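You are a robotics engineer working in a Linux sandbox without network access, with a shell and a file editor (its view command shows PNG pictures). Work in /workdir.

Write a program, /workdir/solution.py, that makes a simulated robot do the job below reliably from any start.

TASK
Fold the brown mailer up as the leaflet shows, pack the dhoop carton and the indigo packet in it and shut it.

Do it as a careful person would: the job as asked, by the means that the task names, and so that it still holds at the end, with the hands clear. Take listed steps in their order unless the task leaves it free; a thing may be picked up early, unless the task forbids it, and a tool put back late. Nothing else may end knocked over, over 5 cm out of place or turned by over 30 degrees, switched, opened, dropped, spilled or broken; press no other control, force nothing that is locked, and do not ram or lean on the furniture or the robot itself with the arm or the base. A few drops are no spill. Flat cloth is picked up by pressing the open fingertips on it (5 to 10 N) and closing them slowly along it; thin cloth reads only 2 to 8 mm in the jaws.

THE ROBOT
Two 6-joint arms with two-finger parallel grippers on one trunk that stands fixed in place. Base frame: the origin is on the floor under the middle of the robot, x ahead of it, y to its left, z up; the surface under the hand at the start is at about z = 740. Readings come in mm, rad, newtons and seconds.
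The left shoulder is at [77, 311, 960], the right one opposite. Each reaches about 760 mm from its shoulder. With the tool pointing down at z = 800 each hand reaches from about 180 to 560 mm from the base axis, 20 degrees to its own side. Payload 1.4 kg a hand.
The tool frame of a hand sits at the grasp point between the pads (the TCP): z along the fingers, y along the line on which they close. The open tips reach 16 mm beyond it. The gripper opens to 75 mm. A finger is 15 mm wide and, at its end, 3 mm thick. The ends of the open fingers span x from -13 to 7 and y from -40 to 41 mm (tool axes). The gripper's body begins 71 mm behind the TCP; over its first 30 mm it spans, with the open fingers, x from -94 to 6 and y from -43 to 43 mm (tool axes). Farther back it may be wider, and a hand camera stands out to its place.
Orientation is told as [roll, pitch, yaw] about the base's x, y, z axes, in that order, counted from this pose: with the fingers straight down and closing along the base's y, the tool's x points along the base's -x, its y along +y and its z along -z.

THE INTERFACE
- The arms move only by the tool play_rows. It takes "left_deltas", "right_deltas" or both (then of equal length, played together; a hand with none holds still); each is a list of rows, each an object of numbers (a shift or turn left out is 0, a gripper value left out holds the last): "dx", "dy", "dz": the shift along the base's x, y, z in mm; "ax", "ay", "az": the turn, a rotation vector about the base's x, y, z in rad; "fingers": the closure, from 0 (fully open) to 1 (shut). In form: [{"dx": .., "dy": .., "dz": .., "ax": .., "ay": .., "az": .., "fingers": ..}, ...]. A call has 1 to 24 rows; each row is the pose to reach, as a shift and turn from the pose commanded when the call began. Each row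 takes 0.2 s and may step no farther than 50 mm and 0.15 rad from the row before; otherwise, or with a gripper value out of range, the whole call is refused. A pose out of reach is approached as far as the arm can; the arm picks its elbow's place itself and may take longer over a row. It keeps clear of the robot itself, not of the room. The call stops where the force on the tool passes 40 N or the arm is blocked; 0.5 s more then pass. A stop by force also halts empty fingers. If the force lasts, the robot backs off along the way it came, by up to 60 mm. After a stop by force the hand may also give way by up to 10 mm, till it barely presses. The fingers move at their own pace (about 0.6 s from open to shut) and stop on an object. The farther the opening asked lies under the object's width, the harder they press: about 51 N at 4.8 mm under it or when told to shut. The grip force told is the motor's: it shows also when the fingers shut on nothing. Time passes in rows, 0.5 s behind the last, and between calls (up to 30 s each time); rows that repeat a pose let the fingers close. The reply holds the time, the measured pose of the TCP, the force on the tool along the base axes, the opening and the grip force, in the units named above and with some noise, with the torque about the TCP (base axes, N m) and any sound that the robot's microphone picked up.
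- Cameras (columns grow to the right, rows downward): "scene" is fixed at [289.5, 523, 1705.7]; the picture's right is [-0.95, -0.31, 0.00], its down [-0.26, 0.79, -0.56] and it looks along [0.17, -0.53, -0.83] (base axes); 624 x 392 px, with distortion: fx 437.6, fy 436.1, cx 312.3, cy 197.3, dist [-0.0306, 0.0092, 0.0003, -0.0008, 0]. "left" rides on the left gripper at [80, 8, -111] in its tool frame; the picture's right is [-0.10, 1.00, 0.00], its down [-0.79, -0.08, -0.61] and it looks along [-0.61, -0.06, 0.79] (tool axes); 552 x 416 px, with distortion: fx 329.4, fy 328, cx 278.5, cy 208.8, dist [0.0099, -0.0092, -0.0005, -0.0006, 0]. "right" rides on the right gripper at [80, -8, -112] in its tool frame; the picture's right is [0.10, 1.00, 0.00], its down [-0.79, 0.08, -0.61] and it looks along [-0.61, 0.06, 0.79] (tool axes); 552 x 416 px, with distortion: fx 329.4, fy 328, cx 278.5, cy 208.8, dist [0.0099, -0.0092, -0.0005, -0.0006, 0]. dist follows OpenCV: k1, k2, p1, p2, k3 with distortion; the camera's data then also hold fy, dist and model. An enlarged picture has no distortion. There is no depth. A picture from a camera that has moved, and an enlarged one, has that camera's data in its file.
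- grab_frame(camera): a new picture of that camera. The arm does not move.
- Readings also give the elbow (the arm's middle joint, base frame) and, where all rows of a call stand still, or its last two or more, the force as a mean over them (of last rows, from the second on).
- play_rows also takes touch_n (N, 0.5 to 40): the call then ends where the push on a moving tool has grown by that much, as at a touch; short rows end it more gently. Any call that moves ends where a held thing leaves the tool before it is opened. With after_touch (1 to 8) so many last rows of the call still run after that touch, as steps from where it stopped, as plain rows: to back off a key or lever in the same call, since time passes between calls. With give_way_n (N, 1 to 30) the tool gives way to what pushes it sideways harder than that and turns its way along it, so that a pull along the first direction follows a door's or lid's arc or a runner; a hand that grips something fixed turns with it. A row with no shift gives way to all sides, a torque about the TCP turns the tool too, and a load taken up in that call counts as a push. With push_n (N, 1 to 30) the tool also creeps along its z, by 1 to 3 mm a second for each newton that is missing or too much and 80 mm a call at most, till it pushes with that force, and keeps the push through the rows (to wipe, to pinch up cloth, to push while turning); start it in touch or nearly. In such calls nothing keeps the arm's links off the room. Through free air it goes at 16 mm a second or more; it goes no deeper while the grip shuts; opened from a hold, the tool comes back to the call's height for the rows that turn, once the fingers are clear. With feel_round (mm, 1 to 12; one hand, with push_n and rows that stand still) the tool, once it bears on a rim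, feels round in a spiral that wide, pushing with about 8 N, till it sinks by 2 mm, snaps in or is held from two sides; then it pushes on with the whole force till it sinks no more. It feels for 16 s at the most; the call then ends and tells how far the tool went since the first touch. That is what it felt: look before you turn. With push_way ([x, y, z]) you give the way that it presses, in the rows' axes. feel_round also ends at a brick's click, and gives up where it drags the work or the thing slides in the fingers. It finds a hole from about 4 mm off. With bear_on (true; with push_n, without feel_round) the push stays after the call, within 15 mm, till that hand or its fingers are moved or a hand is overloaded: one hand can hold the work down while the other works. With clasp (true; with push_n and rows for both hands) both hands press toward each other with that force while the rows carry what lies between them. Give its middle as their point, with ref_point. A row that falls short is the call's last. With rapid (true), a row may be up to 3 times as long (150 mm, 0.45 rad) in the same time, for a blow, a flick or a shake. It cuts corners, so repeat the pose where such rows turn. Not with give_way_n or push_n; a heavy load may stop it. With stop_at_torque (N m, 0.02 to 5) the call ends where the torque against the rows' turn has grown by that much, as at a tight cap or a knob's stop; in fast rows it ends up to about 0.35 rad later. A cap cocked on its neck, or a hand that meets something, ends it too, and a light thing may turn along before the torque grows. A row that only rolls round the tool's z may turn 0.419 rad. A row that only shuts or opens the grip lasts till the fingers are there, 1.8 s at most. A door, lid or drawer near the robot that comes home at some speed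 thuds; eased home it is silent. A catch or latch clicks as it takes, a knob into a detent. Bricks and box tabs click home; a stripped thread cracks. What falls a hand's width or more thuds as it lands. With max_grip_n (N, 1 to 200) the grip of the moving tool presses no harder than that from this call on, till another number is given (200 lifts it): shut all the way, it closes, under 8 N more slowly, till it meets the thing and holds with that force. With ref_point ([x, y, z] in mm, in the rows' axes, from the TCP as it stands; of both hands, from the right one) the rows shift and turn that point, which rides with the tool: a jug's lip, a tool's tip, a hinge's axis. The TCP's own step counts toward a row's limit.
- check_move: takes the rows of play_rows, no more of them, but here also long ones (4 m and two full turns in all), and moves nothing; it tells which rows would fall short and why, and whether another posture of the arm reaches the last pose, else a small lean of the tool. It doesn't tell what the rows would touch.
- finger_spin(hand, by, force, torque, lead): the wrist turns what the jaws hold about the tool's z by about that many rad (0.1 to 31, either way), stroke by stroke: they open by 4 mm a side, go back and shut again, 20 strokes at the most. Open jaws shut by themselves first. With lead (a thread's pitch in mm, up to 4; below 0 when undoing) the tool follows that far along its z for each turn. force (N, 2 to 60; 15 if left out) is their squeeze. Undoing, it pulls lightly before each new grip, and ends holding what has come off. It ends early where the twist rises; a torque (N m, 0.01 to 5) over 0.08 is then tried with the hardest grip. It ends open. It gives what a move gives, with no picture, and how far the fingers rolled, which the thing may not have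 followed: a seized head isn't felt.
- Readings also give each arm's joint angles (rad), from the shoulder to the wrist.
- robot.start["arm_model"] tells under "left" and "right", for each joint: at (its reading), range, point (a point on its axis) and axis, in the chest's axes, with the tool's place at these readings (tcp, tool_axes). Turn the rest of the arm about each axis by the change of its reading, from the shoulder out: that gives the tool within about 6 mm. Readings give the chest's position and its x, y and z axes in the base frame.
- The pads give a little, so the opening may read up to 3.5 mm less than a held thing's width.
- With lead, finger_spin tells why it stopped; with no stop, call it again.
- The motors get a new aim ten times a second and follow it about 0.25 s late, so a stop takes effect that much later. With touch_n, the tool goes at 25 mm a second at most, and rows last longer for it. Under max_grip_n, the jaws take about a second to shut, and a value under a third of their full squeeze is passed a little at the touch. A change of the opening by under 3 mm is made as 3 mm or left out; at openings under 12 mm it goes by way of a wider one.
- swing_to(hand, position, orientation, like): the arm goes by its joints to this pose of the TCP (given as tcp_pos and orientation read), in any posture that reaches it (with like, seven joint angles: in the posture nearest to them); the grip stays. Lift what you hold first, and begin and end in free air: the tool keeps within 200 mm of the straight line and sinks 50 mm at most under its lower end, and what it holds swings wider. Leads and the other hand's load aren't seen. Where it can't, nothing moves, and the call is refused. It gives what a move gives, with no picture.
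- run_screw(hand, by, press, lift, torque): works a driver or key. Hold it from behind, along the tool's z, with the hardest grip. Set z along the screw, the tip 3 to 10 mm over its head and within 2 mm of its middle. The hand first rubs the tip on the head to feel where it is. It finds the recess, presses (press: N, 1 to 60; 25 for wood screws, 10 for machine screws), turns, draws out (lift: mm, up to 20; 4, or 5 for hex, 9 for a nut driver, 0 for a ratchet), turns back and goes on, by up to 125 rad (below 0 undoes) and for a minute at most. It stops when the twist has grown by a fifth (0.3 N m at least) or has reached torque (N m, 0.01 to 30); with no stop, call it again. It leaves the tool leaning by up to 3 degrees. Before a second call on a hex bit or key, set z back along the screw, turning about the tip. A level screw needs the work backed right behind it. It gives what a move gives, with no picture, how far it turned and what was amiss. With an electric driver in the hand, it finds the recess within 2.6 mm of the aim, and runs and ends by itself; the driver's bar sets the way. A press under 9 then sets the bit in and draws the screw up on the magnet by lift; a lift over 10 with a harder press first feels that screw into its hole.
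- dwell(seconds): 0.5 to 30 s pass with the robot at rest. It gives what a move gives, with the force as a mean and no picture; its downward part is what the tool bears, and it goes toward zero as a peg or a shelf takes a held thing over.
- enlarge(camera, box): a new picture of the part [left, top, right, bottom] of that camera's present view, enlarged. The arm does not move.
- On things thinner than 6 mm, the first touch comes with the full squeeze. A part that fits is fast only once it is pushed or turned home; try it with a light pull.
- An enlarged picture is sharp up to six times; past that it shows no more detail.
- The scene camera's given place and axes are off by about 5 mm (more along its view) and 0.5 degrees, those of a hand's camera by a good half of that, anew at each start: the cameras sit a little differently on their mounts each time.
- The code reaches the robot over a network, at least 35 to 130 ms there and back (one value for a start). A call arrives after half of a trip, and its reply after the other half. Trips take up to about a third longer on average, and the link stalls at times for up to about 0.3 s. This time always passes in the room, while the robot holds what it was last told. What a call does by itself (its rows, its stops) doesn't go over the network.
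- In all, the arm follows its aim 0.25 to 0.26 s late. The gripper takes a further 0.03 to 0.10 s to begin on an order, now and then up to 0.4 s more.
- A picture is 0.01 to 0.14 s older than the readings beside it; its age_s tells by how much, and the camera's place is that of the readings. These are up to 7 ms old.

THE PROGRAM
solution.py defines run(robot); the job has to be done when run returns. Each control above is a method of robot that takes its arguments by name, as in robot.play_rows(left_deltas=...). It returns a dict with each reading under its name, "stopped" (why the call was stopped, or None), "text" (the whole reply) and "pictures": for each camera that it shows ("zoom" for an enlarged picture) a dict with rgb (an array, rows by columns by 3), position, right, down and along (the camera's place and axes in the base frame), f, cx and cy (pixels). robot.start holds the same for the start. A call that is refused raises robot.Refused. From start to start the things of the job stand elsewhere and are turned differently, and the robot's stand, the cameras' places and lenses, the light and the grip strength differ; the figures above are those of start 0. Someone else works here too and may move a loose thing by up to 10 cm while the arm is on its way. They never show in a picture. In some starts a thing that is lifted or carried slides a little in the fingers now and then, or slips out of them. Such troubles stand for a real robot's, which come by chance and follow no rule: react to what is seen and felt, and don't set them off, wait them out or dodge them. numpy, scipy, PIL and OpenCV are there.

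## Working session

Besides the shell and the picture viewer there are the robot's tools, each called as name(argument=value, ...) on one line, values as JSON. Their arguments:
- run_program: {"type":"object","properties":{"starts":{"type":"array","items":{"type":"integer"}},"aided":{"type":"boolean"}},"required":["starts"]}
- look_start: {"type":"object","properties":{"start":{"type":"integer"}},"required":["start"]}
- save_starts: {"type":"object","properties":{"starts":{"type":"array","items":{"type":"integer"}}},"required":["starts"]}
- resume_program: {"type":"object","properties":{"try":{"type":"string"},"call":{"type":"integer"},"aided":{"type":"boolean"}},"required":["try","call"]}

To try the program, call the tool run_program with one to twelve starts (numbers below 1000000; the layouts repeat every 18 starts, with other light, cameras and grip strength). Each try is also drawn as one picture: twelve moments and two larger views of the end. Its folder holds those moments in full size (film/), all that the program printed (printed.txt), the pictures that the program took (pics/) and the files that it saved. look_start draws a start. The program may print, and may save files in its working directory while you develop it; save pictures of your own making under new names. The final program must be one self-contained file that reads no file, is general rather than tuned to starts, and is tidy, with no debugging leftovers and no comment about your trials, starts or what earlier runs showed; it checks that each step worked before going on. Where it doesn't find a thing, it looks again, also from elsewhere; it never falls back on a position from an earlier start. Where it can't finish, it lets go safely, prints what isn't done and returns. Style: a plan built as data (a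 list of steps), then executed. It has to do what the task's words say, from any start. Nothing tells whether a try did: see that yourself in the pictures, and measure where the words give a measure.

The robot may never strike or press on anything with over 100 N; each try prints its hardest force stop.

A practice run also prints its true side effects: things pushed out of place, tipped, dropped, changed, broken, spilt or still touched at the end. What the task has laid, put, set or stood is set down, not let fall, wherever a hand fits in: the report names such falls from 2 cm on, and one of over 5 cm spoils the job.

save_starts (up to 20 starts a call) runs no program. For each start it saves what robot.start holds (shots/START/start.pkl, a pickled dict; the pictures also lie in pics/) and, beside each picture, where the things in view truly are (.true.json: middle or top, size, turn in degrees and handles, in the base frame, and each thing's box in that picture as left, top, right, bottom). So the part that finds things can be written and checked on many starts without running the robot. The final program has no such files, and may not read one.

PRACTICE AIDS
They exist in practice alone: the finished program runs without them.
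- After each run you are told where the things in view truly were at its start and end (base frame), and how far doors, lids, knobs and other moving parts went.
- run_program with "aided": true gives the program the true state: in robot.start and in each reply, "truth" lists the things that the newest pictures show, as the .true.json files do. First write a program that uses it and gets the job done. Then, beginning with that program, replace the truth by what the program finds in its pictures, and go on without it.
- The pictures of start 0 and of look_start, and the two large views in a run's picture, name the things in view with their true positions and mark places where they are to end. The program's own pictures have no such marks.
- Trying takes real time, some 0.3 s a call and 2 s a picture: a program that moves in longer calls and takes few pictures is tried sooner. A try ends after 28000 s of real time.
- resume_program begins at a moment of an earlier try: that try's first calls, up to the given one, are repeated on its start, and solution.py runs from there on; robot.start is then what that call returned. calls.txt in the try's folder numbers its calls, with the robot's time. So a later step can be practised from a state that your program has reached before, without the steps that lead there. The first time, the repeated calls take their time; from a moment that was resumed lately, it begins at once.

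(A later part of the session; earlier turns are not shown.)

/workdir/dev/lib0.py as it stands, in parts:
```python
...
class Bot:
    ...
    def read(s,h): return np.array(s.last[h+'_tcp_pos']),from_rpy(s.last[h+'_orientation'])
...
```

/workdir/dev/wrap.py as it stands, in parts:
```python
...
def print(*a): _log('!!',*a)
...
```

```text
truly, at the end (base frame, mm): brown mailer middle [439.0, -12.0, 741.0], turned -82.0 degrees; brown mailer left wall top middle [426.0, 78.0, 807.0], turned to 88.3 degrees (shut 90.0, open 0.0); brown mailer right wall top middle [452.0, -101.0, 807.0], turned to 88.7 degrees (shut 90.0, open 0.0); brown mailer left lid wing middle [429.0, 67.0, 780.0], turned to 96.7 degrees (shut 90.0, open 0.0); brown mailer right lid wing middle [451.0, -91.0, 780.0], turned to 94.8 degrees (shut 90.0, open 0.0); brown mailer lid middle [439.0, -12.0, 804.0], turned to 91.3 degrees (shut 90.0, open 0.0); brown mailer right front ear middle [420.0, -105.0, 773.0], turned to 89.5 degrees (shut 90.0, open 0.0); brown mailer left outer wall middle [426.0, 81.0, 774.0], turned to 89.6 degrees (shut 90.0, open 0.0); brown mailer left inner wall middle [427.0, 74.0, 775.0], turned to 91.1 degrees (shut 90.0, open 0.0); brown mailer right inner wall middle [451.0, -97.0, 775.0], turned to 90.7 degrees (shut 90.0, open 0.0); brown mailer right outer wall middle [452.0, -104.0, 774.0], turned to 89.6 degrees (shut 90.0, open 0.0); brown mailer left front ear middle [395.0, 73.0, 773.0], turned to 89.5 degrees (shut 90.0, open 0.0); brown mailer front wall middle [383.0, -20.0, 774.0], turned to 89.2 degrees (shut 90.0, open 0.0); brown mailer tuck flap middle [385.0, -19.0, 773.0], turned to 88.3 degrees (shut 90.0, open 0.0); brown mailer back wall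 middle [494.0, -4.0, 774.0], turned to 91.1 degrees (shut 90.0, open 0.0); mailer leaflet middle [747.0, 16.0, 873.0], turned -91.0 degrees
truly, parts that move: brown mailer right front ear turns from 90 (shut) to 0 (open) degrees: -0 at the start, -6.2 to 145.5 on the way, 89.5 at the end; brown mailer left back ear turns from 90 (shut) to 0 (open) degrees: 0 at the start, -15.1 to 145.2 on the way, 89.5 at the end; brown mailer left outer wall turns from 90 (shut) to 0 (open) degrees: -0 at the start, -4.9 to 90.5 on the way, 89.6 at the end; brown mailer right outer wall turns from 90 (shut) to 0 (open) degrees: -0 at the start, -4.8 to 90.4 on the way, 89.6 at the end; brown mailer left wall top turns from 90 (shut) to 0 (open) degrees: 0 at the start, -0.8 to 93.4 on the way, 88.3 at the end; brown mailer right wall top turns from 90 (shut) to 0 (open) degrees: 0 at the start, 0 to 90 on the way, 88.7 at the end; brown mailer left lid wing turns from 90 (shut) to 0 (open) degrees: 0 at the start, -3.5 to 143.6 on the way, 96.7 at the end; brown mailer left inner wall turns from 90 (shut) to 0 (open) degrees: 0 at the start, 0 to 110.7 on the way, 91.1 at the end

start 287: the program ran to its end; ended at 778 s after 394 calls; force stops 0; side effects: none; picture: runs/168_start287/film.png
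truly, at the start (base frame, mm): brown mailer middle [380.0, 66.0, 741.0], turned -121.0 degrees; dhoop carton middle [471.0, 373.0, 749.0], turned -153.0 degrees; brown mailer inside top [384.0, 64.0, 743.0], turned -121.0 degrees; indigo packet middle [461.0, -221.0, 751.0], turned 45.0 degrees; brown mailer right wall top middle [296.0, -72.0, 741.0], turned to 0.0 degrees (shut 90.0, open 0.0); brown mailer right outer wall middle [315.0, -41.0, 741.0], turned to -0.0 degrees (shut 90.0, open 0.0); brown mailer right inner wall middle [278.0, -102.0, 741.0], turned to 0.0 degrees (shut 90.0, open 0.0); brown mailer right back ear middle [395.0, -78.0, 741.0], turned to 0.0 degrees (shut 90.0, open 0.0); brown mailer right front ear middle [246.0, 14.0, 741.0], turned to -0.0 degrees (shut 90.0, open 0.0); brown mailer right lid wing middle [476.0, -116.0, 741.0], turned to 0.0 degrees (shut 90.0, open 0.0); brown mailer back wall middle [456.0, 20.0, 741.0], turned to -0.0 degrees (shut 90.0, open 0.0); brown mailer front wall middle [305.0, 112.0, 741.0], turned to 0.0 degrees (shut 90.0, open 0.0); brown mailer lid middle [531.0, -26.0, 741.0], turned to -0.0 degrees (shut 90.0, open 0.0); brown mailer left back ear middle [515.0, 119.0, 741.0], turned to 0.0 degrees (shut 90.0, open 0.0); brown mailer tuck flap middle [602.0, -69.0, 741.0], turned to -0.0 degrees (shut 90.0, open 0.0); brown mailer left outer wall middle [446.0, 174.0, 741.0], turned to -0.0 degrees (shut 90.0, open 0.0)
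truly, at the end (base frame, mm): brown mailer middle [440.0, -14.0, 741.0], turned -81.0 degrees; brown mailer left wall top middle [425.0, 75.0, 807.0], turned to 88.3 degrees (shut 90.0, open 0.0); brown mailer right wall top middle [454.0, -103.0, 807.0], turned to 88.8 degrees (shut 90.0, open 0.0); brown mailer left lid wing middle [428.0, 64.0, 780.0], turned to 96.7 degrees (shut 90.0, open 0.0); brown mailer right lid wing middle [454.0, -93.0, 780.0], turned to 94.8 degrees (shut 90.0, open 0.0); brown mailer lid middle [440.0, -14.0, 804.0], turned to 91.2 degrees (shut 90.0, open 0.0); brown mailer left outer wall middle [425.0, 78.0, 774.0], turned to 89.6 degrees (shut 90.0, open 0.0); brown mailer left inner wall middle [426.0, 71.0, 775.0], turned to 91.0 degrees (shut 90.0, open 0.0); brown mailer right front ear middle [423.0, -108.0, 773.0], turned to 89.5 degrees (shut 90.0, open 0.0); brown mailer right inner wall middle [454.0, -100.0, 775.0], turned to 90.6 degrees (shut 90.0, open 0.0); brown mailer right outer wall middle [455.0, -107.0, 774.0], turned to 89.6 degrees (shut 90.0, open 0.0); brown mailer front wall middle [383.0, -23.0, 774.0], turned to 89.2 degrees (shut 90.0, open 0.0); brown mailer tuck flap middle [386.0, -23.0, 773.0], turned to 88.4 degrees (shut 90.0, open 0.0); brown mailer back wall middle [495.0, -5.0, 774.0], turned to 91.2 degrees (shut 90.0, open 0.0); mailer leaflet middle [820.0, 32.0, 873.0], turned -95.0 degrees
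truly, parts that move: brown mailer right wall top turns from 90 (shut) to 0 (open) degrees: 0 at the start, 0 to 97.8 on the way, 88.8 at the end; brown mailer right outer wall turns from 90 (shut) to 0 (open) degrees: -0 at the start, -5.5 to 90.4 on the way, 89.6 at the end; brown mailer right inner wall turns from 90 (shut) to 0 (open) degrees: 0 at the start, 0 to 110.1 on the way, 90.6 at the end; brown mailer right back ear turns from 90 (shut) to 0 (open) degrees: 0 at the start, -11.4 to 144.6 on the way, 89.5 at the end; brown mailer right front ear turns from 90 (shut) to 0 (open) degrees: -0 at the start, -6.5 to 145.2 on the way, 89.5 at the end; brown mailer right lid wing turns from 90 (shut) to 0 (open) degrees: 0 at the start, -0.5 to 151.2 on the way, 94.8 at the end; brown mailer back wall turns from 90 (shut) to 0 (open) degrees: -0 at the start, -0.3 to 142.6 on the way, 91.2 at the end; brown mailer front wall turns from 90 (shut) to 0 (open) degrees: 0 at the start, -1.3 to 139.2 on the way, 89.2 at the end
```

```bash
cd /workdir; for d in runs/168_*; do echo "$d: $(cat $d/printed.txt | tr '\n' '|' | cut -c1-200)"; done; cat dev/inside.py; python3 dev/inside.py 168
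```

```text
runs/168_start276: the dhoop carton does not show squarely between the fingers|
runs/168_start277: 
runs/168_start278: 
runs/168_start279: 
runs/168_start280: 
runs/168_start281: the dhoop carton does not show squarely between the fingers|
runs/168_start282: 
runs/168_start283: 
runs/168_start284: 
runs/168_start285: 
runs/168_start286: 
runs/168_start287: 
"""montage per start: last single-camera picture before the wings (items inside) + final two"""
import sys,glob,re,cv2,numpy as np,os
tiles=[]
for d in sorted(glob.glob(f'runs/{sys.argv[1]}_start*')):
    p=sorted(glob.glob(d+'/pics/*.png'),key=lambda f:int(os.path.basename(f).split('_')[0]))
    row=[]
    # the last 6 pictures: look_over(l,r), right, right, l, r ; the one before is the inside look
    for f in (p[-7],p[-2]):
        im=cv2.imread(f); im=im[0:300,90:460]
        cv2.putText(im,d[-3:]+' '+os.path.basename(f)[:-4],(4,16),0,0.5,(0,0,255),2); row.append(cv2.resize(im,None,fx=.68,fy=.68,interpolation=cv2.INTER_AREA))
    tiles.append(np.hstack(row))
while len(tiles)%3: tiles.append(0*tiles[0])
cv2.imwrite('/tmp/a.png',np.vstack([np.hstack(tiles[i:i+3]) for i in range(0,len(tiles),3)]))
```

View /tmp/a.png

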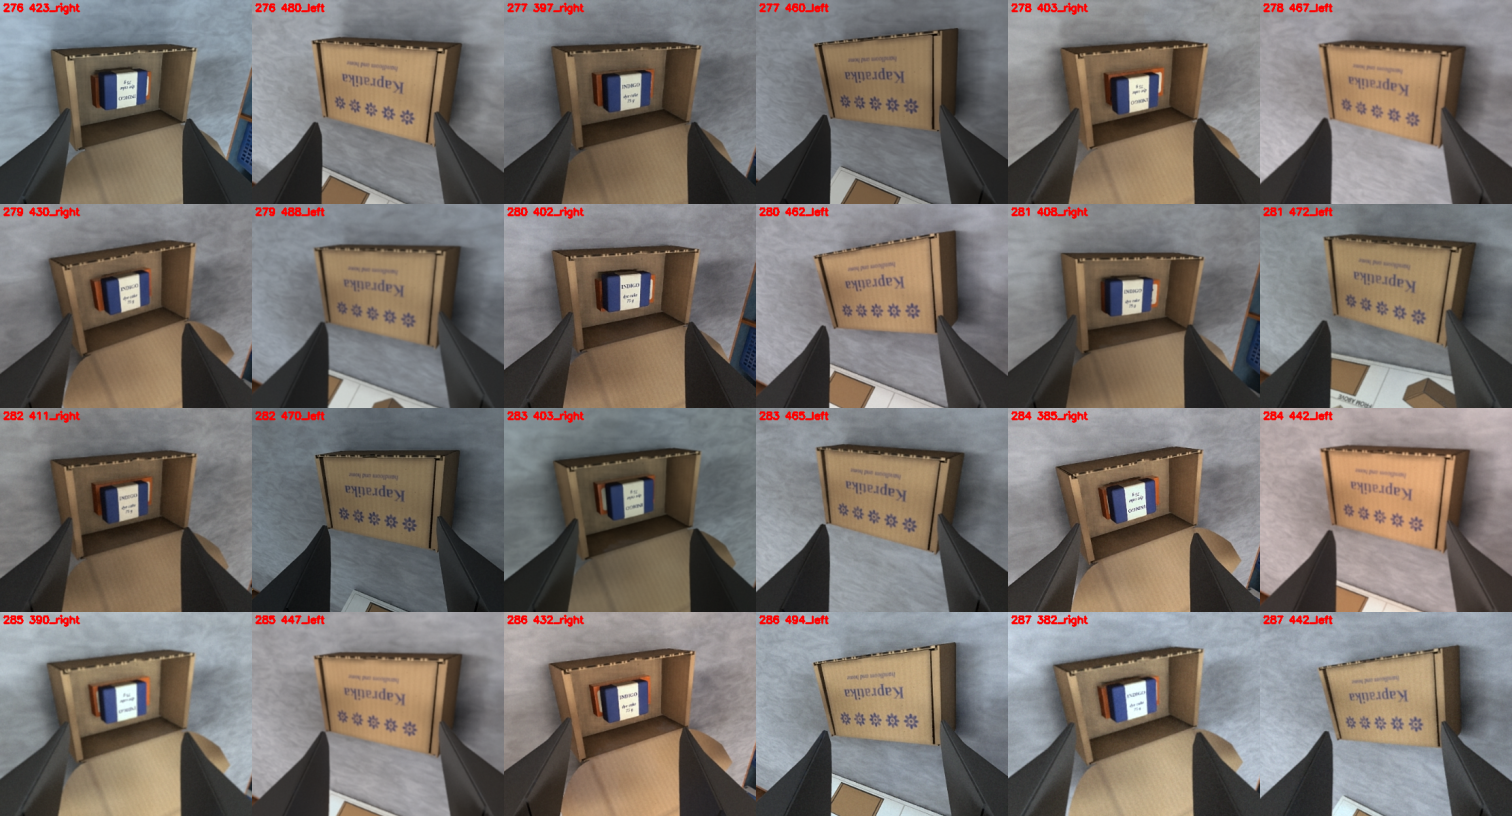

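```bash
cd /workdir; grep -nEi "open\(|pickle|imwrite|imread|truth|trial|debug|todo|earlier|runs?/|start [0-9]|np\.(load|save)" solution.py | cut -c1-160; python3 - <<'E'
import ast,collections,re
src=open('solution.py').read(); t=ast.parse(src)
defs=[]
for n in ast.walk(t):
    if isinstance(n,(ast.FunctionDef,ast.ClassDef)): defs.append(n.name)
for n in t.body:
    if isinstance(n,ast.Assign): defs+= [x.id for tt in n.targets for x in ast.walk(tt) if isinstance(x,ast.Name)]
    if isinstance(n,(ast.Import,ast.ImportFrom)): defs+=[a.asname or a.name for a in n.names]
print('unused:',[d for d in set(defs) if len(re.findall(r'\b'+re.escape(d)+r'\b',src))<2])
E
sed -n 1,40p solution.py; sed -n '/^PLAN\|^def plan\|^def make_plan/,$p' solution.py | head -120
```

```text
745:    trials = (shape.but(x=shape['x'] + x, y=shape['y'] + y, yaw=shape['yaw'] + yaw)
747:    return min(trials, key=lambda trial: sum(view.mismatch(trial) for view in views))
752:    def cost(trial):
753:        straying = sum(np.log1p(((trial[name] - expected[name]) / doubt) ** 2) for name, doubt in doubts.items())
754:        return sum(view.mismatch(trial) for view in views) + 1.5 * straying
762:            trial = shape.but(**{name: shape[name] + sign * scale * share for name, share in move.items()})
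763:            if (value := cost(trial)) >= best:
765:            shape, best = trial, value
784:            trials = [shape.but(**{name: shape[name] + 0.01}) for name in names]
791:                for column, trial in enumerate(trials):
792:                    slopes[:, column] = (edges.positions(trial) - positions) * 100
unused: ['run']
"""Fold the brown mailer, pack the dhoop carton and the indigo packet in it, and shut it.

The hand cameras are first calibrated on the flat blank. From then on a hinged model of the mailer is
fitted to their pictures between the moves, and every move is laid out on that model. Card springs back
by about two fifths, so each crease is folded well past its final angle and held there for a while.

Lengths are in mm, forces in N and angles in degrees (joint angles in rad).
"""
import re
from contextlib import suppress
from copy import copy
from dataclasses import dataclass, replace
from functools import cached_property, partial
from itertools import combinations_with_replacement, product
from typing import Callable

import cv2
import numpy as np
from scipy.optimize import least_squares
from scipy.spatial.transform import Rotation

TABLE = 740.0
SIDES = {'left': 1, 'right': -1}
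OTHER = {'left': 'right', 'right': 'left'}


class Trouble(Exception):
    """Something did not go as it should; the step is begun anew."""


# ---------------------------------------------------------------------------------------------------
# Vectors and poses
# ---------------------------------------------------------------------------------------------------

def vec(*values):
    return np.array(values, float)


X, Y, Z = np.eye(3)

PLAN = [
    Step('find the blank', calibrate, lambda job: job.room is not None),
    *(Step(f'see that the {item.name} is out of the way', partial(clear_the_way, item=item), cleared(item))
      for item in (DHOOP, INDIGO)),
    Step('raise the side flaps', raise_side_flaps, side_flaps_raised),
    Step('bring the blank to the work place', bring_to_place, at_work_place),
    Step('crease the back wall', crease_back_wall, folded('back', 20), rocked()),
    Step('fold up the front wall', fold_front_wall, folded('front', 72), rocked()),
    Step('fold up the back wall', fold_back_wall, back_wall_folded,
         [dict(back=30, lid=0), dict(back=30, lid=45), dict(back=55, lid=0)]),
    *(Step(f'fold in the {side} {wall} ear', partial(fold_ear, side=side, wall=wall), folded(f'{side}_{wall}_ear', 76))
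      for side in SIDES for wall in ('back', 'front')),
    *(Step(f'fold the {side} side wall', partial(fold_side, side=side), latched(side), half_rolled(side))
      for side in SIDES),
    Step('bring the mailer to the middle', bring_to_middle, in_the_middle),
    *(Step(f'pack the {item.name}', partial(pack, item=item), packed(item)) for item in (DHOOP, INDIGO)),
    Step('fold the tuck flap', fold_flap, folded('flap', 40), half_shut(0, 0)),
    Step('fold the wings', fold_wings, wings_folded, half_shut(0, 0) + half_shut(0, 80) + half_shut(80, 93)),
    Step('shut the lid', shut_lid, lid_is_shut, half_shut(94, 94, ((18, 60), (35, 60), (54, 60), (70, 100)))),
]


def let_go(job):
    """Sets down what is carried. Then each hand, a holding one last, is eased, opened and drawn back and up."""
    hands, holding = job.hands, list(job.holds)
    job.holds.clear()
    with suppress(*job.mishaps):
        put_back(job)
    for side in [side for side in SIDES if side not in holding] + holding[::-1]:
        with suppress(*job.mishaps):
            hands.release(side, min(WIDEST, max(hands.opening(side) + 8, 24)))
        for _ in range(2):
            here = hands.here(side)
            if here.point[2] < TABLE + 165:
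                with suppress(*job.mishaps):
                    hands.move({side: [here.backed(70), here.backed(70).shifted(100 * Z)]}, step=20)


def take_stock(job, step):
    let_go(job)
    if job.room is not None:
        box = job.box.but(pitch=0)
        job.look_over(box, others=[box.but(**folds) for folds in step.halfway], x=25, y=25, yaw=10,
                      **dict.fromkeys(CREASES, 20))


def carry_out(job, step):
    for job.attempt in range(ATTEMPTS):
        try:
            if job.attempt:
                take_stock(job, step)
            if not step.done(job):
                step.act(job)
            if step.done(job):
                return True
            print(f'{step.name}: it did not work')
        except job.mishaps as trouble:
            print(f'{step.name}: {trouble}')
    return False


def run(robot):
    job = Job(robot)
    for index, step in enumerate(PLAN):
        if not carry_out(job, step):
            let_go(job)
            print('Not done:', '; '.join(each.name for each in PLAN[index:]))
            break
```

run_program(starts=[288,289,290,291,292,293,294,295,296,297,298,299])

```text
start 288: the program ran to its end; ended at 872 s after 441 calls; force stops 0; side effects: none; picture: runs/169_start288/film.png
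truly, at the start (base frame, mm): brown mailer middle [413.0, -31.0, 741.0], turned -110.0 degrees; dhoop carton middle [397.0, 266.0, 749.0], turned -153.0 degrees; brown mailer inside top [417.0, -32.0, 743.0], turned -110.0 degrees; indigo packet middle [637.0, -256.0, 751.0], turned -96.0 degrees; brown mailer left front ear middle [370.0, 107.0, 741.0], turned to -0.0 degrees (shut 90.0, open 0.0); brown mailer front wall middle [330.0, -1.0, 741.0], turned to 0.0 degrees (shut 90.0, open 0.0); brown mailer left outer wall middle [456.0, 87.0, 741.0], turned to -0.0 degrees (shut 90.0, open 0.0); brown mailer left wall top middle [468.0, 121.0, 741.0], turned to 0.0 degrees (shut 90.0, open 0.0); brown mailer left inner wall middle [480.0, 154.0, 741.0], turned to 0.0 degrees (shut 90.0, open 0.0); brown mailer right front ear middle [291.0, -109.0, 741.0], turned to -0.0 degrees (shut 90.0, open 0.0); brown mailer left back ear middle [535.0, 47.0, 741.0], turned to 0.0 degrees (shut 90.0, open 0.0); brown mailer back wall middle [497.0, -62.0, 741.0], turned to -0.0 degrees (shut 90.0, open 0.0); brown mailer right outer wall middle [370.0, -149.0, 741.0], turned to -0.0 degrees (shut 90.0, open 0.0); brown mailer right wall top middle [358.0, -183.0, 741.0], turned to 0.0 degrees (shut 90.0, open 0.0); brown mailer right back ear middle [456.0, -169.0, 741.0], turned to 0.0 degrees (shut 90.0, open 0.0); brown mailer right inner wall middle [345.0, -216.0, 741.0], turned to 0.0 degrees (shut 90.0, open 0.0)
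truly, at the end (base frame, mm): brown mailer middle [439.0, 1.0, 741.0], turned -90.0 degrees; brown mailer right wall top middle [439.0, -89.0, 807.0], turned to 89.5 degrees (shut 90.0, open 0.0); brown mailer left wall top middle [440.0, 92.0, 807.0], turned to 88.7 degrees (shut 90.0, open 0.0); brown mailer right lid wing middle [440.0, -79.0, 780.0], turned to 95.0 degrees (shut 90.0, open 0.0); brown mailer left lid wing middle [441.0, 81.0, 780.0], turned to 96.7 degrees (shut 90.0, open 0.0); brown mailer right front ear middle [407.0, -89.0, 773.0], turned to 89.5 degrees (shut 90.0, open 0.0); brown mailer lid middle [440.0, 1.0, 804.0], turned to 91.3 degrees (shut 90.0, open 0.0); brown mailer right inner wall middle [439.0, -85.0, 775.0], turned to 89.9 degrees (shut 90.0, open 0.0); brown mailer right outer wall middle [439.0, -92.0, 774.0], turned to 89.6 degrees (shut 90.0, open 0.0); brown mailer left front ear middle [408.0, 92.0, 773.0], turned to 89.5 degrees (shut 90.0, open 0.0); brown mailer left inner wall middle [440.0, 88.0, 775.0], turned to 90.7 degrees (shut 90.0, open 0.0); brown mailer left outer wall middle [440.0, 95.0, 774.0], turned to 89.6 degrees (shut 90.0, open 0.0); brown mailer front wall middle [382.0, 2.0, 774.0], turned to 89.2 degrees (shut 90.0, open 0.0); brown mailer tuck flap middle [385.0, 2.0, 773.0], turned to 88.4 degrees (shut 90.0, open 0.0); brown mailer back wall middle [495.0, 1.0, 774.0], turned to 91.1 degrees (shut 90.0, open 0.0); mailer leaflet middle [841.0, 19.0, 873.0], turned -89.0 degrees
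truly, parts that move: brown mailer left front ear turns from 90 (shut) to 0 (open) degrees: -0 at the start, -6.4 to 144.5 on the way, 89.5 at the end; brown mailer front wall turns from 90 (shut) to 0 (open) degrees: 0 at the start, -1.2 to 139.2 on the way, 89.2 at the end; brown mailer left outer wall turns from 90 (shut) to 0 (open) degrees: -0 at the start, -3.8 to 90.5 on the way, 89.6 at the end; brown mailer left wall top turns from 90 (shut) to 0 (open) degrees: 0 at the start, 0 to 97.7 on the way, 88.7 at the end; brown mailer left inner wall turns from 90 (shut) to 0 (open) degrees: 0 at the start, 0 to 111.1 on the way, 90.7 at the end; brown mailer right front ear turns from 90 (shut) to 0 (open) degrees: -0 at the start, -6.4 to 145.7 on the way, 89.5 at the end; brown mailer left back ear turns from 90 (shut) to 0 (open) degrees: 0 at the start, -18.5 to 144.8 on the way, 89.5 at the end; brown mailer back wall turns from 90 (shut) to 0 (open) degrees: -0 at the start, -0.3 to 144.4 on the way, 91.1 at the end
the indigo packet does not show squarely between the fingers

start 289: the program ran to its end; ended at 884 s after 441 calls; force stops 0; side effects: none; picture: runs/169_start289/film.png
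truly, at the start (base frame, mm): brown mailer middle [332.0, 98.0, 741.0], turned -103.0 degrees; dhoop carton middle [603.0, 239.0, 749.0], turned 90.0 degrees; brown mailer inside top [336.0, 97.0, 743.0], turned -103.0 degrees; indigo packet middle [561.0, -287.0, 751.0], turned -27.0 degrees; brown mailer left wall top middle [369.0, 256.0, 741.0], turned to 0.0 degrees (shut 90.0, open 0.0); brown mailer right inner wall middle [286.0, -93.0, 741.0], turned to 0.0 degrees (shut 90.0, open 0.0); brown mailer left outer wall middle [361.0, 221.0, 741.0], turned to -0.0 degrees (shut 90.0, open 0.0); brown mailer left inner wall middle [377.0, 290.0, 741.0], turned to 0.0 degrees (shut 90.0, open 0.0); brown mailer right wall top middle [294.0, -59.0, 741.0], turned to 0.0 degrees (shut 90.0, open 0.0); brown mailer right outer wall middle [302.0, -24.0, 741.0], turned to -0.0 degrees (shut 90.0, open 0.0); brown mailer left back ear middle [444.0, 190.0, 741.0], turned to 0.0 degrees (shut 90.0, open 0.0); brown mailer left front ear middle [273.0, 231.0, 741.0], turned to -0.0 degrees (shut 90.0, open 0.0); brown mailer right back ear middle [390.0, -34.0, 741.0], turned to 0.0 degrees (shut 90.0, open 0.0); brown mailer right front ear middle [220.0, 7.0, 741.0], turned to -0.0 degrees (shut 90.0, open 0.0); brown mailer right lid wing middle [479.0, -46.0, 741.0], turned to 0.0 degrees (shut 90.0, open 0.0); brown mailer back wall middle [418.0, 78.0, 741.0], turned to -0.0 degrees (shut 90.0, open 0.0)
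truly, at the end (base frame, mm): brown mailer middle [438.0, -13.0, 741.0], turned -88.0 degrees; brown mailer left wall top middle [435.0, 77.0, 807.0], turned to 87.3 degrees (shut 90.0, open 0.0); brown mailer right wall top middle [441.0, -104.0, 807.0], turned to 88.8 degrees (shut 90.0, open 0.0); brown mailer left lid wing middle [436.0, 66.0, 780.0], turned to 96.2 degrees (shut 90.0, open 0.0); brown mailer left inner wall middle [435.0, 73.0, 775.0], turned to 92.1 degrees (shut 90.0, open 0.0); brown mailer left outer wall middle [435.0, 80.0, 774.0], turned to 89.6 degrees (shut 90.0, open 0.0); brown mailer right lid wing middle [442.0, -93.0, 780.0], turned to 95.2 degrees (shut 90.0, open 0.0); brown mailer left front ear middle [403.0, 76.0, 773.0], turned to 89.5 degrees (shut 90.0, open 0.0); brown mailer lid middle [438.0, -13.0, 804.0], turned to 91.3 degrees (shut 90.0, open 0.0); brown mailer right front ear middle [409.0, -105.0, 773.0], turned to 89.5 degrees (shut 90.0, open 0.0); brown mailer right inner wall middle [441.0, -100.0, 775.0], turned to 90.6 degrees (shut 90.0, open 0.0); brown mailer right outer wall middle [441.0, -107.0, 774.0], turned to 89.6 degrees (shut 90.0, open 0.0); brown mailer front wall middle [381.0, -15.0, 774.0], turned to 89.2 degrees (shut 90.0, open 0.0); brown mailer tuck flap middle [384.0, -15.0, 773.0], turned to 88.4 degrees (shut 90.0, open 0.0); brown mailer back wall middle [494.0, -11.0, 774.0], turned to 91.2 degrees (shut 90.0, open 0.0); mailer leaflet middle [777.0, 19.0, 873.0], turned -87.0 degrees
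truly, parts that move: brown mailer left wall top turns from 90 (shut) to 0 (open) degrees: 0 at the start, -0.5 to 90.2 on the way, 87.3 at the end; brown mailer right inner wall turns from 90 (shut) to 0 (open) degrees: 0 at the start, 0 to 107.1 on the way, 90.6 at the end; brown mailer left outer wall turns from 90 (shut) to 0 (open) degrees: -0 at the start, -5.6 to 90.4 on the way, 89.6 at the end; brown mailer left inner wall turns from 90 (shut) to 0 (open) degrees: 0 at the start, 0 to 109.4 on the way, 92.1 at the end; brown mailer right wall top turns from 90 (shut) to 0 (open) degrees: 0 at the start, 0 to 90 on the way, 88.8 at the end; brown mailer right outer wall turns from 90 (shut) to 0 (open) degrees: -0 at the start, -5.6 to 90.5 on the way, 89.6 at the end; brown mailer left back ear turns from 90 (shut) to 0 (open) degrees: 0 at the start, -18.3 to 145.1 on the way, 89.5 at the end; brown mailer left front ear turns from 90 (shut) to 0 (open) degrees: -0 at the start, -6.7 to 145 on the way, 89.5 at the end

start 290: the program ran to its end; ended at 854 s after 453 calls; force stops 1, the hardest at 40 N; side effects: none; picture: runs/169_start290/film.png
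truly, at the start (base frame, mm): brown mailer middle [345.0, 46.0, 741.0], turned -83.0 degrees; dhoop carton middle [416.0, 356.0, 749.0], turned -131.0 degrees; brown mailer inside top [349.0, 46.0, 743.0], turned -83.0 degrees; indigo packet middle [522.0, -187.0, 751.0], turned -137.0 degrees; brown mailer left inner wall middle [320.0, 241.0, 741.0], turned to 0.0 degrees (shut 90.0, open 0.0); yellow t-shirt middle [444.0, -810.0, 742.0], its own corners (two of the hem, then the upper outer ends) [[239.0, -961.0, 742.0], [240.0, -660.0, 743.0], [546.0, -580.0, 743.0], [546.0, -1041.0, 743.0]], the middle of its top edge [624.0, -810.0, 742.0], 100% lying open; brown mailer left wall top middle [324.0, 206.0, 741.0], turned to 0.0 degrees (shut 90.0, open 0.0); brown mailer right wall top middle [365.0, -115.0, 741.0], turned to 0.0 degrees (shut 90.0, open 0.0); brown mailer left outer wall middle [329.0, 171.0, 741.0], turned to -0.0 degrees (shut 90.0, open 0.0)
truly, at the end (base frame, mm): brown mailer middle [450.0, 1.0, 741.0], turned -89.0 degrees; brown mailer right wall top middle [452.0, -90.0, 807.0], turned to 88.4 degrees (shut 90.0, open 0.0); brown mailer left wall top middle [448.0, 91.0, 807.0], turned to 88.5 degrees (shut 90.0, open 0.0); brown mailer right lid wing middle [453.0, -80.0, 780.0], turned to 94.0 degrees (shut 90.0, open 0.0); brown mailer left lid wing middle [449.0, 80.0, 780.0], turned to 96.8 degrees (shut 90.0, open 0.0); brown mailer lid middle [450.0, 1.0, 804.0], turned to 91.3 degrees (shut 90.0, open 0.0); brown mailer right front ear middle [421.0, -90.0, 773.0], turned to 89.5 degrees (shut 90.0, open 0.0); brown mailer right inner wall middle [452.0, -86.0, 775.0], turned to 91.0 degrees (shut 90.0, open 0.0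); brown mailer right outer wall middle [452.0, -93.0, 774.0], turned to 89.6 degrees (shut 90.0, open 0.0); brown mailer left front ear middle [416.0, 90.0, 773.0], turned to 89.5 degrees (shut 90.0, open 0.0); brown mailer left outer wall middle [448.0, 94.0, 774.0], turned to 89.6 degrees (shut 90.0, open 0.0); brown mailer left inner wall middle [448.0, 87.0, 775.0], turned to 90.9 degrees (shut 90.0, open 0.0); brown mailer front wall middle [393.0, -1.0, 774.0], turned to 89.3 degrees (shut 90.0, open 0.0); brown mailer tuck flap middle [396.0, -1.0, 773.0], turned to 88.3 degrees (shut 90.0, open 0.0); brown mailer back wall middle [506.0, 2.0, 774.0], turned to 91.1 degrees (shut 90.0, open 0.0); mailer leaflet middle [781.0, 30.0, 873.0], turned -94.0 degrees
truly, parts that move: brown mailer left inner wall turns from 90 (shut) to 0 (open) degrees: 0 at the start, 0 to 110.9 on the way, 90.9 at the end; brown mailer left wall top turns from 90 (shut) to 0 (open) degrees: 0 at the start, -0.1 to 95.7 on the way, 88.5 at the end; brown mailer right wall top turns from 90 (shut) to 0 (open) degrees: 0 at the start, 0 to 89.6 on the way, 88.4 at the end; brown mailer left outer wall turns from 90 (shut) to 0 (open) degrees: -0 at the start, -4.7 to 90.5 on the way, 89.6 at the end; brown mailer left back ear turns from 90 (shut) to 0 (open) degrees: 0 at the start, -15.1 to 144.9 on the way, 89.5 at the end; brown mailer left front ear turns from 90 (shut) to 0 (open) degrees: -0 at the start, -6.7 to 144.6 on the way, 89.5 at the end; brown mailer back wall turns from 90 (shut) to 0 (open) degrees: -0 at the start, -0 to 143.3 on the way, 91.1 at the end; brown mailer front wall turns from 90 (shut) to 0 (open) degrees: 0 at the start, -1 to 139.5 on the way, 89.3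 at the end
shut the lid: stopped in row 15 (right hand): the force on the tool passed its limit at 40 N (the readings are from after the stop); the commanded pose is now the measured one

start 291: the program ran to its end; ended at 804 s after 407 calls; force stops 0; side effects: none; picture: runs/169_start291/film.png
truly, at the start (base frame, mm): brown mailer middle [452.0, 93.0, 741.0], turned -66.0 degrees; dhoop carton middle [499.0, 363.0, 749.0], turned -39.0 degrees; brown mailer inside top [455.0, 94.0, 743.0], turned -66.0 degrees; indigo packet middle [536.0, -344.0, 751.0], turned -102.0 degrees; brown mailer left inner wall middle [371.0, 273.0, 741.0], turned to 0.0 degrees (shut 90.0, open 0.0); brown mailer left wall top middle [386.0, 241.0, 741.0], turned to 0.0 degrees (shut 90.0, open 0.0); brown mailer left outer wall middle [400.0, 208.0, 741.0], turned to -0.0 degrees (shut 90.0, open 0.0); brown mailer left front ear middle [325.0, 162.0, 741.0], turned to -0.0 degrees (shut 90.0, open 0.0); brown mailer left back ear middle [485.0, 234.0, 741.0], turned to 0.0 degrees (shut 90.0, open 0.0); yellow t-shirt middle [544.0, -810.0, 742.0], its own corners (two of the hem, then the upper outer ends) [[339.0, -961.0, 742.0], [340.0, -660.0, 743.0], [646.0, -580.0, 743.0], [646.0, -1041.0, 743.0]], the middle of its top edge [724.0, -810.0, 742.0], 100% lying open
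truly, at the end (base frame, mm): brown mailer middle [435.0, -32.0, 741.0], turned -80.0 degrees; brown mailer left wall top middle [419.0, 57.0, 807.0], turned to 88.0 degrees (shut 90.0, open 0.0); brown mailer right wall top middle [450.0, -121.0, 807.0], turned to 88.5 degrees (shut 90.0, open 0.0); brown mailer left lid wing middle [422.0, 46.0, 780.0], turned to 96.3 degrees (shut 90.0, open 0.0); brown mailer left inner wall middle [420.0, 53.0, 775.0], turned to 91.4 degrees (shut 90.0, open 0.0); brown mailer left outer wall middle [419.0, 60.0, 774.0], turned to 89.6 degrees (shut 90.0, open 0.0); brown mailer left front ear middle [388.0, 51.0, 773.0], turned to 89.5 degrees (shut 90.0, open 0.0); brown mailer right lid wing middle [449.0, -111.0, 780.0], turned to 94.0 degrees (shut 90.0, open 0.0); brown mailer lid middle [435.0, -32.0, 804.0], turned to 91.3 degrees (shut 90.0, open 0.0); brown mailer right front ear middle [419.0, -126.0, 773.0], turned to 89.5 degrees (shut 90.0, open 0.0); brown mailer right inner wall middle [449.0, -117.0, 775.0], turned to 90.9 degrees (shut 90.0, open 0.0); brown mailer right outer wall middle [451.0, -124.0, 774.0], turned to 89.6 degrees (shut 90.0, open 0.0); brown mailer front wall middle [379.0, -42.0, 774.0], turned to 89.2 degrees (shut 90.0, open 0.0); brown mailer tuck flap middle [382.0, -41.0, 773.0], turned to 88.4 degrees (shut 90.0, open 0.0); brown mailer back wall middle [490.0, -23.0, 774.0], turned to 91.1 degrees (shut 90.0, open 0.0)
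truly, parts that move: brown mailer left inner wall turns from 90 (shut) to 0 (open) degrees: 0 at the start, 0 to 108.5 on the way, 91.4 at the end; brown mailer left wall top turns from 90 (shut) to 0 (open) degrees: 0 at the start, -1.2 to 90.6 on the way, 88 at the end; brown mailer left outer wall turns from 90 (shut) to 0 (open) degrees: -0 at the start, -5.4 to 90.5 on the way, 89.6 at the end; brown mailer left front ear turns from 90 (shut) to 0 (open) degrees: -0 at the start, -5.5 to 145.5 on the way, 89.5 at the end; brown mailer left back ear turns from 90 (shut) to 0 (open) degrees: 0 at the start, -12.2 to 144.9 on the way, 89.5 at the end; brown mailer front wall turns from 90 (shut) to 0 (open) degrees: 0 at the start, -1.1 to 138.6 on the way, 89.2 at the end; brown mailer back wall turns from 90 (shut) to 0 (open) degrees: -0 at the start, -0.3 to 142 on the way, 91.1 at the end; brown mailer right outer wall turns from 90 (shut) to 0 (open) degrees: -0 at the start, -5.3 to 90.4 on the way, 89.6 at the end

start 292: the program ran to its end; ended at 850 s after 427 calls; force stops 0; side effects: none; picture: runs/169_start292/film.png
truly, at the start (base frame, mm): brown mailer middle [353.0, 71.0, 741.0], turned -109.0 degrees; dhoop carton middle [475.0, 373.0, 749.0], turned -53.0 degrees; brown mailer inside top [357.0, 70.0, 743.0], turned -109.0 degrees; indigo packet middle [353.0, -294.0, 751.0], turned -130.0 degrees; brown mailer right wall top middle [301.0, -82.0, 741.0], turned to 0.0 degrees (shut 90.0, open 0.0); brown mailer right inner wall middle [289.0, -115.0, 741.0], turned to 0.0 degrees (shut 90.0, open 0.0); brown mailer right outer wall middle [312.0, -48.0, 741.0], turned to -0.0 degrees (shut 90.0, open 0.0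); brown mailer right back ear middle [399.0, -66.0, 741.0], turned to 0.0 degrees (shut 90.0, open 0.0); brown mailer right front ear middle [233.0, -9.0, 741.0], turned to -0.0 degrees (shut 90.0, open 0.0); brown mailer right lid wing middle [486.0, -86.0, 741.0], turned to 0.0 degrees (shut 90.0, open 0.0); brown mailer back wall middle [437.0, 42.0, 741.0], turned to -0.0 degrees (shut 90.0, open 0.0); brown mailer front wall middle [269.0, 100.0, 741.0], turned to 0.0 degrees (shut 90.0, open 0.0); brown mailer lid middle [520.0, 14.0, 741.0], turned to -0.0 degrees (shut 90.0, open 0.0); brown mailer left back ear middle [473.0, 152.0, 741.0], turned to 0.0 degrees (shut 90.0, open 0.0); brown mailer left outer wall middle [394.0, 190.0, 741.0], turned to -0.0 degrees (shut 90.0, open 0.0); brown mailer tuck flap middle [599.0, -13.0, 741.0], turned to -0.0 degrees (shut 90.0, open 0.0)
truly, at the end (base frame, mm): brown mailer middle [444.0, -11.0, 741.0], turned -79.0 degrees; brown mailer left wall top middle [426.0, 77.0, 807.0], turned to 89.4 degrees (shut 90.0, open 0.0); brown mailer right wall top middle [461.0, -100.0, 807.0], turned to 88.8 degrees (shut 90.0, open 0.0); brown mailer left lid wing middle [430.0, 67.0, 780.0], turned to 97.4 degrees (shut 90.0, open 0.0); brown mailer left outer wall middle [426.0, 81.0, 774.0], turned to 89.6 degrees (shut 90.0, open 0.0); brown mailer left inner wall middle [427.0, 74.0, 775.0], turned to 90.0 degrees (shut 90.0, open 0.0); brown mailer lid middle [444.0, -11.0, 804.0], turned to 91.2 degrees (shut 90.0, open 0.0); brown mailer right lid wing middle [460.0, -89.0, 780.0], turned to 95.2 degrees (shut 90.0, open 0.0); brown mailer left front ear middle [395.0, 71.0, 773.0], turned to 89.5 degrees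 (shut 90.0, open 0.0); brown mailer right front ear middle [430.0, -106.0, 773.0], turned to 89.5 degrees (shut 90.0, open 0.0); brown mailer right inner wall middle [460.0, -96.0, 775.0], turned to 90.6 degrees (shut 90.0, open 0.0); brown mailer right outer wall middle [462.0, -103.0, 774.0], turned to 89.6 degrees (shut 90.0, open 0.0); brown mailer front wall middle [388.0, -22.0, 774.0], turned to 89.2 degrees (shut 90.0, open 0.0); brown mailer tuck flap middle [391.0, -21.0, 773.0], turned to 88.4 degrees (shut 90.0, open 0.0); brown mailer back wall middle [499.0, -1.0, 774.0], turned to 91.2 degrees (shut 90.0, open 0.0); mailer leaflet middle [780.0, -1.0, 873.0], turned -90.0 degrees
truly, parts that move: brown mailer right wall top turns from 90 (shut) to 0 (open) degrees: 0 at the start, 0 to 90.9 on the way, 88.8 at the end; brown mailer right inner wall turns from 90 (shut) to 0 (open) degrees: 0 at the start, 0 to 107.8 on the way, 90.6 at the end; brown mailer right outer wall turns from 90 (shut) to 0 (open) degrees: -0 at the start, -4.6 to 90.5 on the way, 89.6 at the end; brown mailer right back ear turns from 90 (shut) to 0 (open) degrees: 0 at the start, -12.3 to 144.4 on the way, 89.5 at the end; brown mailer right front ear turns from 90 (shut) to 0 (open) degrees: -0 at the start, -6.7 to 145.7 on the way, 89.5 at the end; brown mailer right lid wing turns from 90 (shut) to 0 (open) degrees: 0 at the start, -0.3 to 152.4 on the way, 95.2 at the end; brown mailer back wall turns from 90 (shut) to 0 (open) degrees: -0 at the start, -0.1 to 143 on the way, 91.2 at the end; brown mailer front wall turns from 90 (shut) to 0 (open) degrees: 0 at the start, -1.4 to 139.6 on the way, 89.2 at the end
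the indigo packet does not show squarely between the fingers

start 293: the program ran to its end; ended at 798 s after 411 calls; force stops 0; side effects: none; picture: runs/169_start293/film.png
truly, at the start (base frame, mm): brown mailer middle [393.0, 37.0, 741.0], turned -84.0 degrees; dhoop carton middle [391.0, 367.0, 749.0], turned 173.0 degrees; brown mailer inside top [397.0, 37.0, 743.0], turned -84.0 degrees; indigo packet middle [427.0, -303.0, 751.0], turned -109.0 degrees; brown mailer right front ear middle [317.0, -86.0, 741.0], turned to -0.0 degrees (shut 90.0, open 0.0); brown mailer left front ear middle [294.0, 142.0, 741.0], turned to -0.0 degrees (shut 90.0, open 0.0); brown mailer front wall middle [304.0, 28.0, 741.0], turned to 0.0 degrees (shut 90.0, open 0.0); brown mailer left wall top middle [376.0, 198.0, 741.0], turned to 0.0 degrees (shut 90.0, open 0.0); brown mailer left outer wall middle [380.0, 162.0, 741.0], turned to -0.0 degrees (shut 90.0, open 0.0); brown mailer left inner wall middle [373.0, 233.0, 741.0], turned to 0.0 degrees (shut 90.0, open 0.0); brown mailer right outer wall middle [406.0, -88.0, 741.0], turned to -0.0 degrees (shut 90.0, open 0.0); brown mailer right wall top middle [409.0, -124.0, 741.0], turned to 0.0 degrees (shut 90.0, open 0.0); brown mailer right inner wall middle [413.0, -159.0, 741.0], turned to 0.0 degrees (shut 90.0, open 0.0); brown mailer left back ear middle [468.0, 160.0, 741.0], turned to 0.0 degrees (shut 90.0, open 0.0); brown mailer right back ear middle [492.0, -68.0, 741.0], turned to 0.0 degrees (shut 90.0, open 0.0); brown mailer back wall middle [481.0, 46.0, 741.0], turned to -0.0 degrees (shut 90.0, open 0.0)
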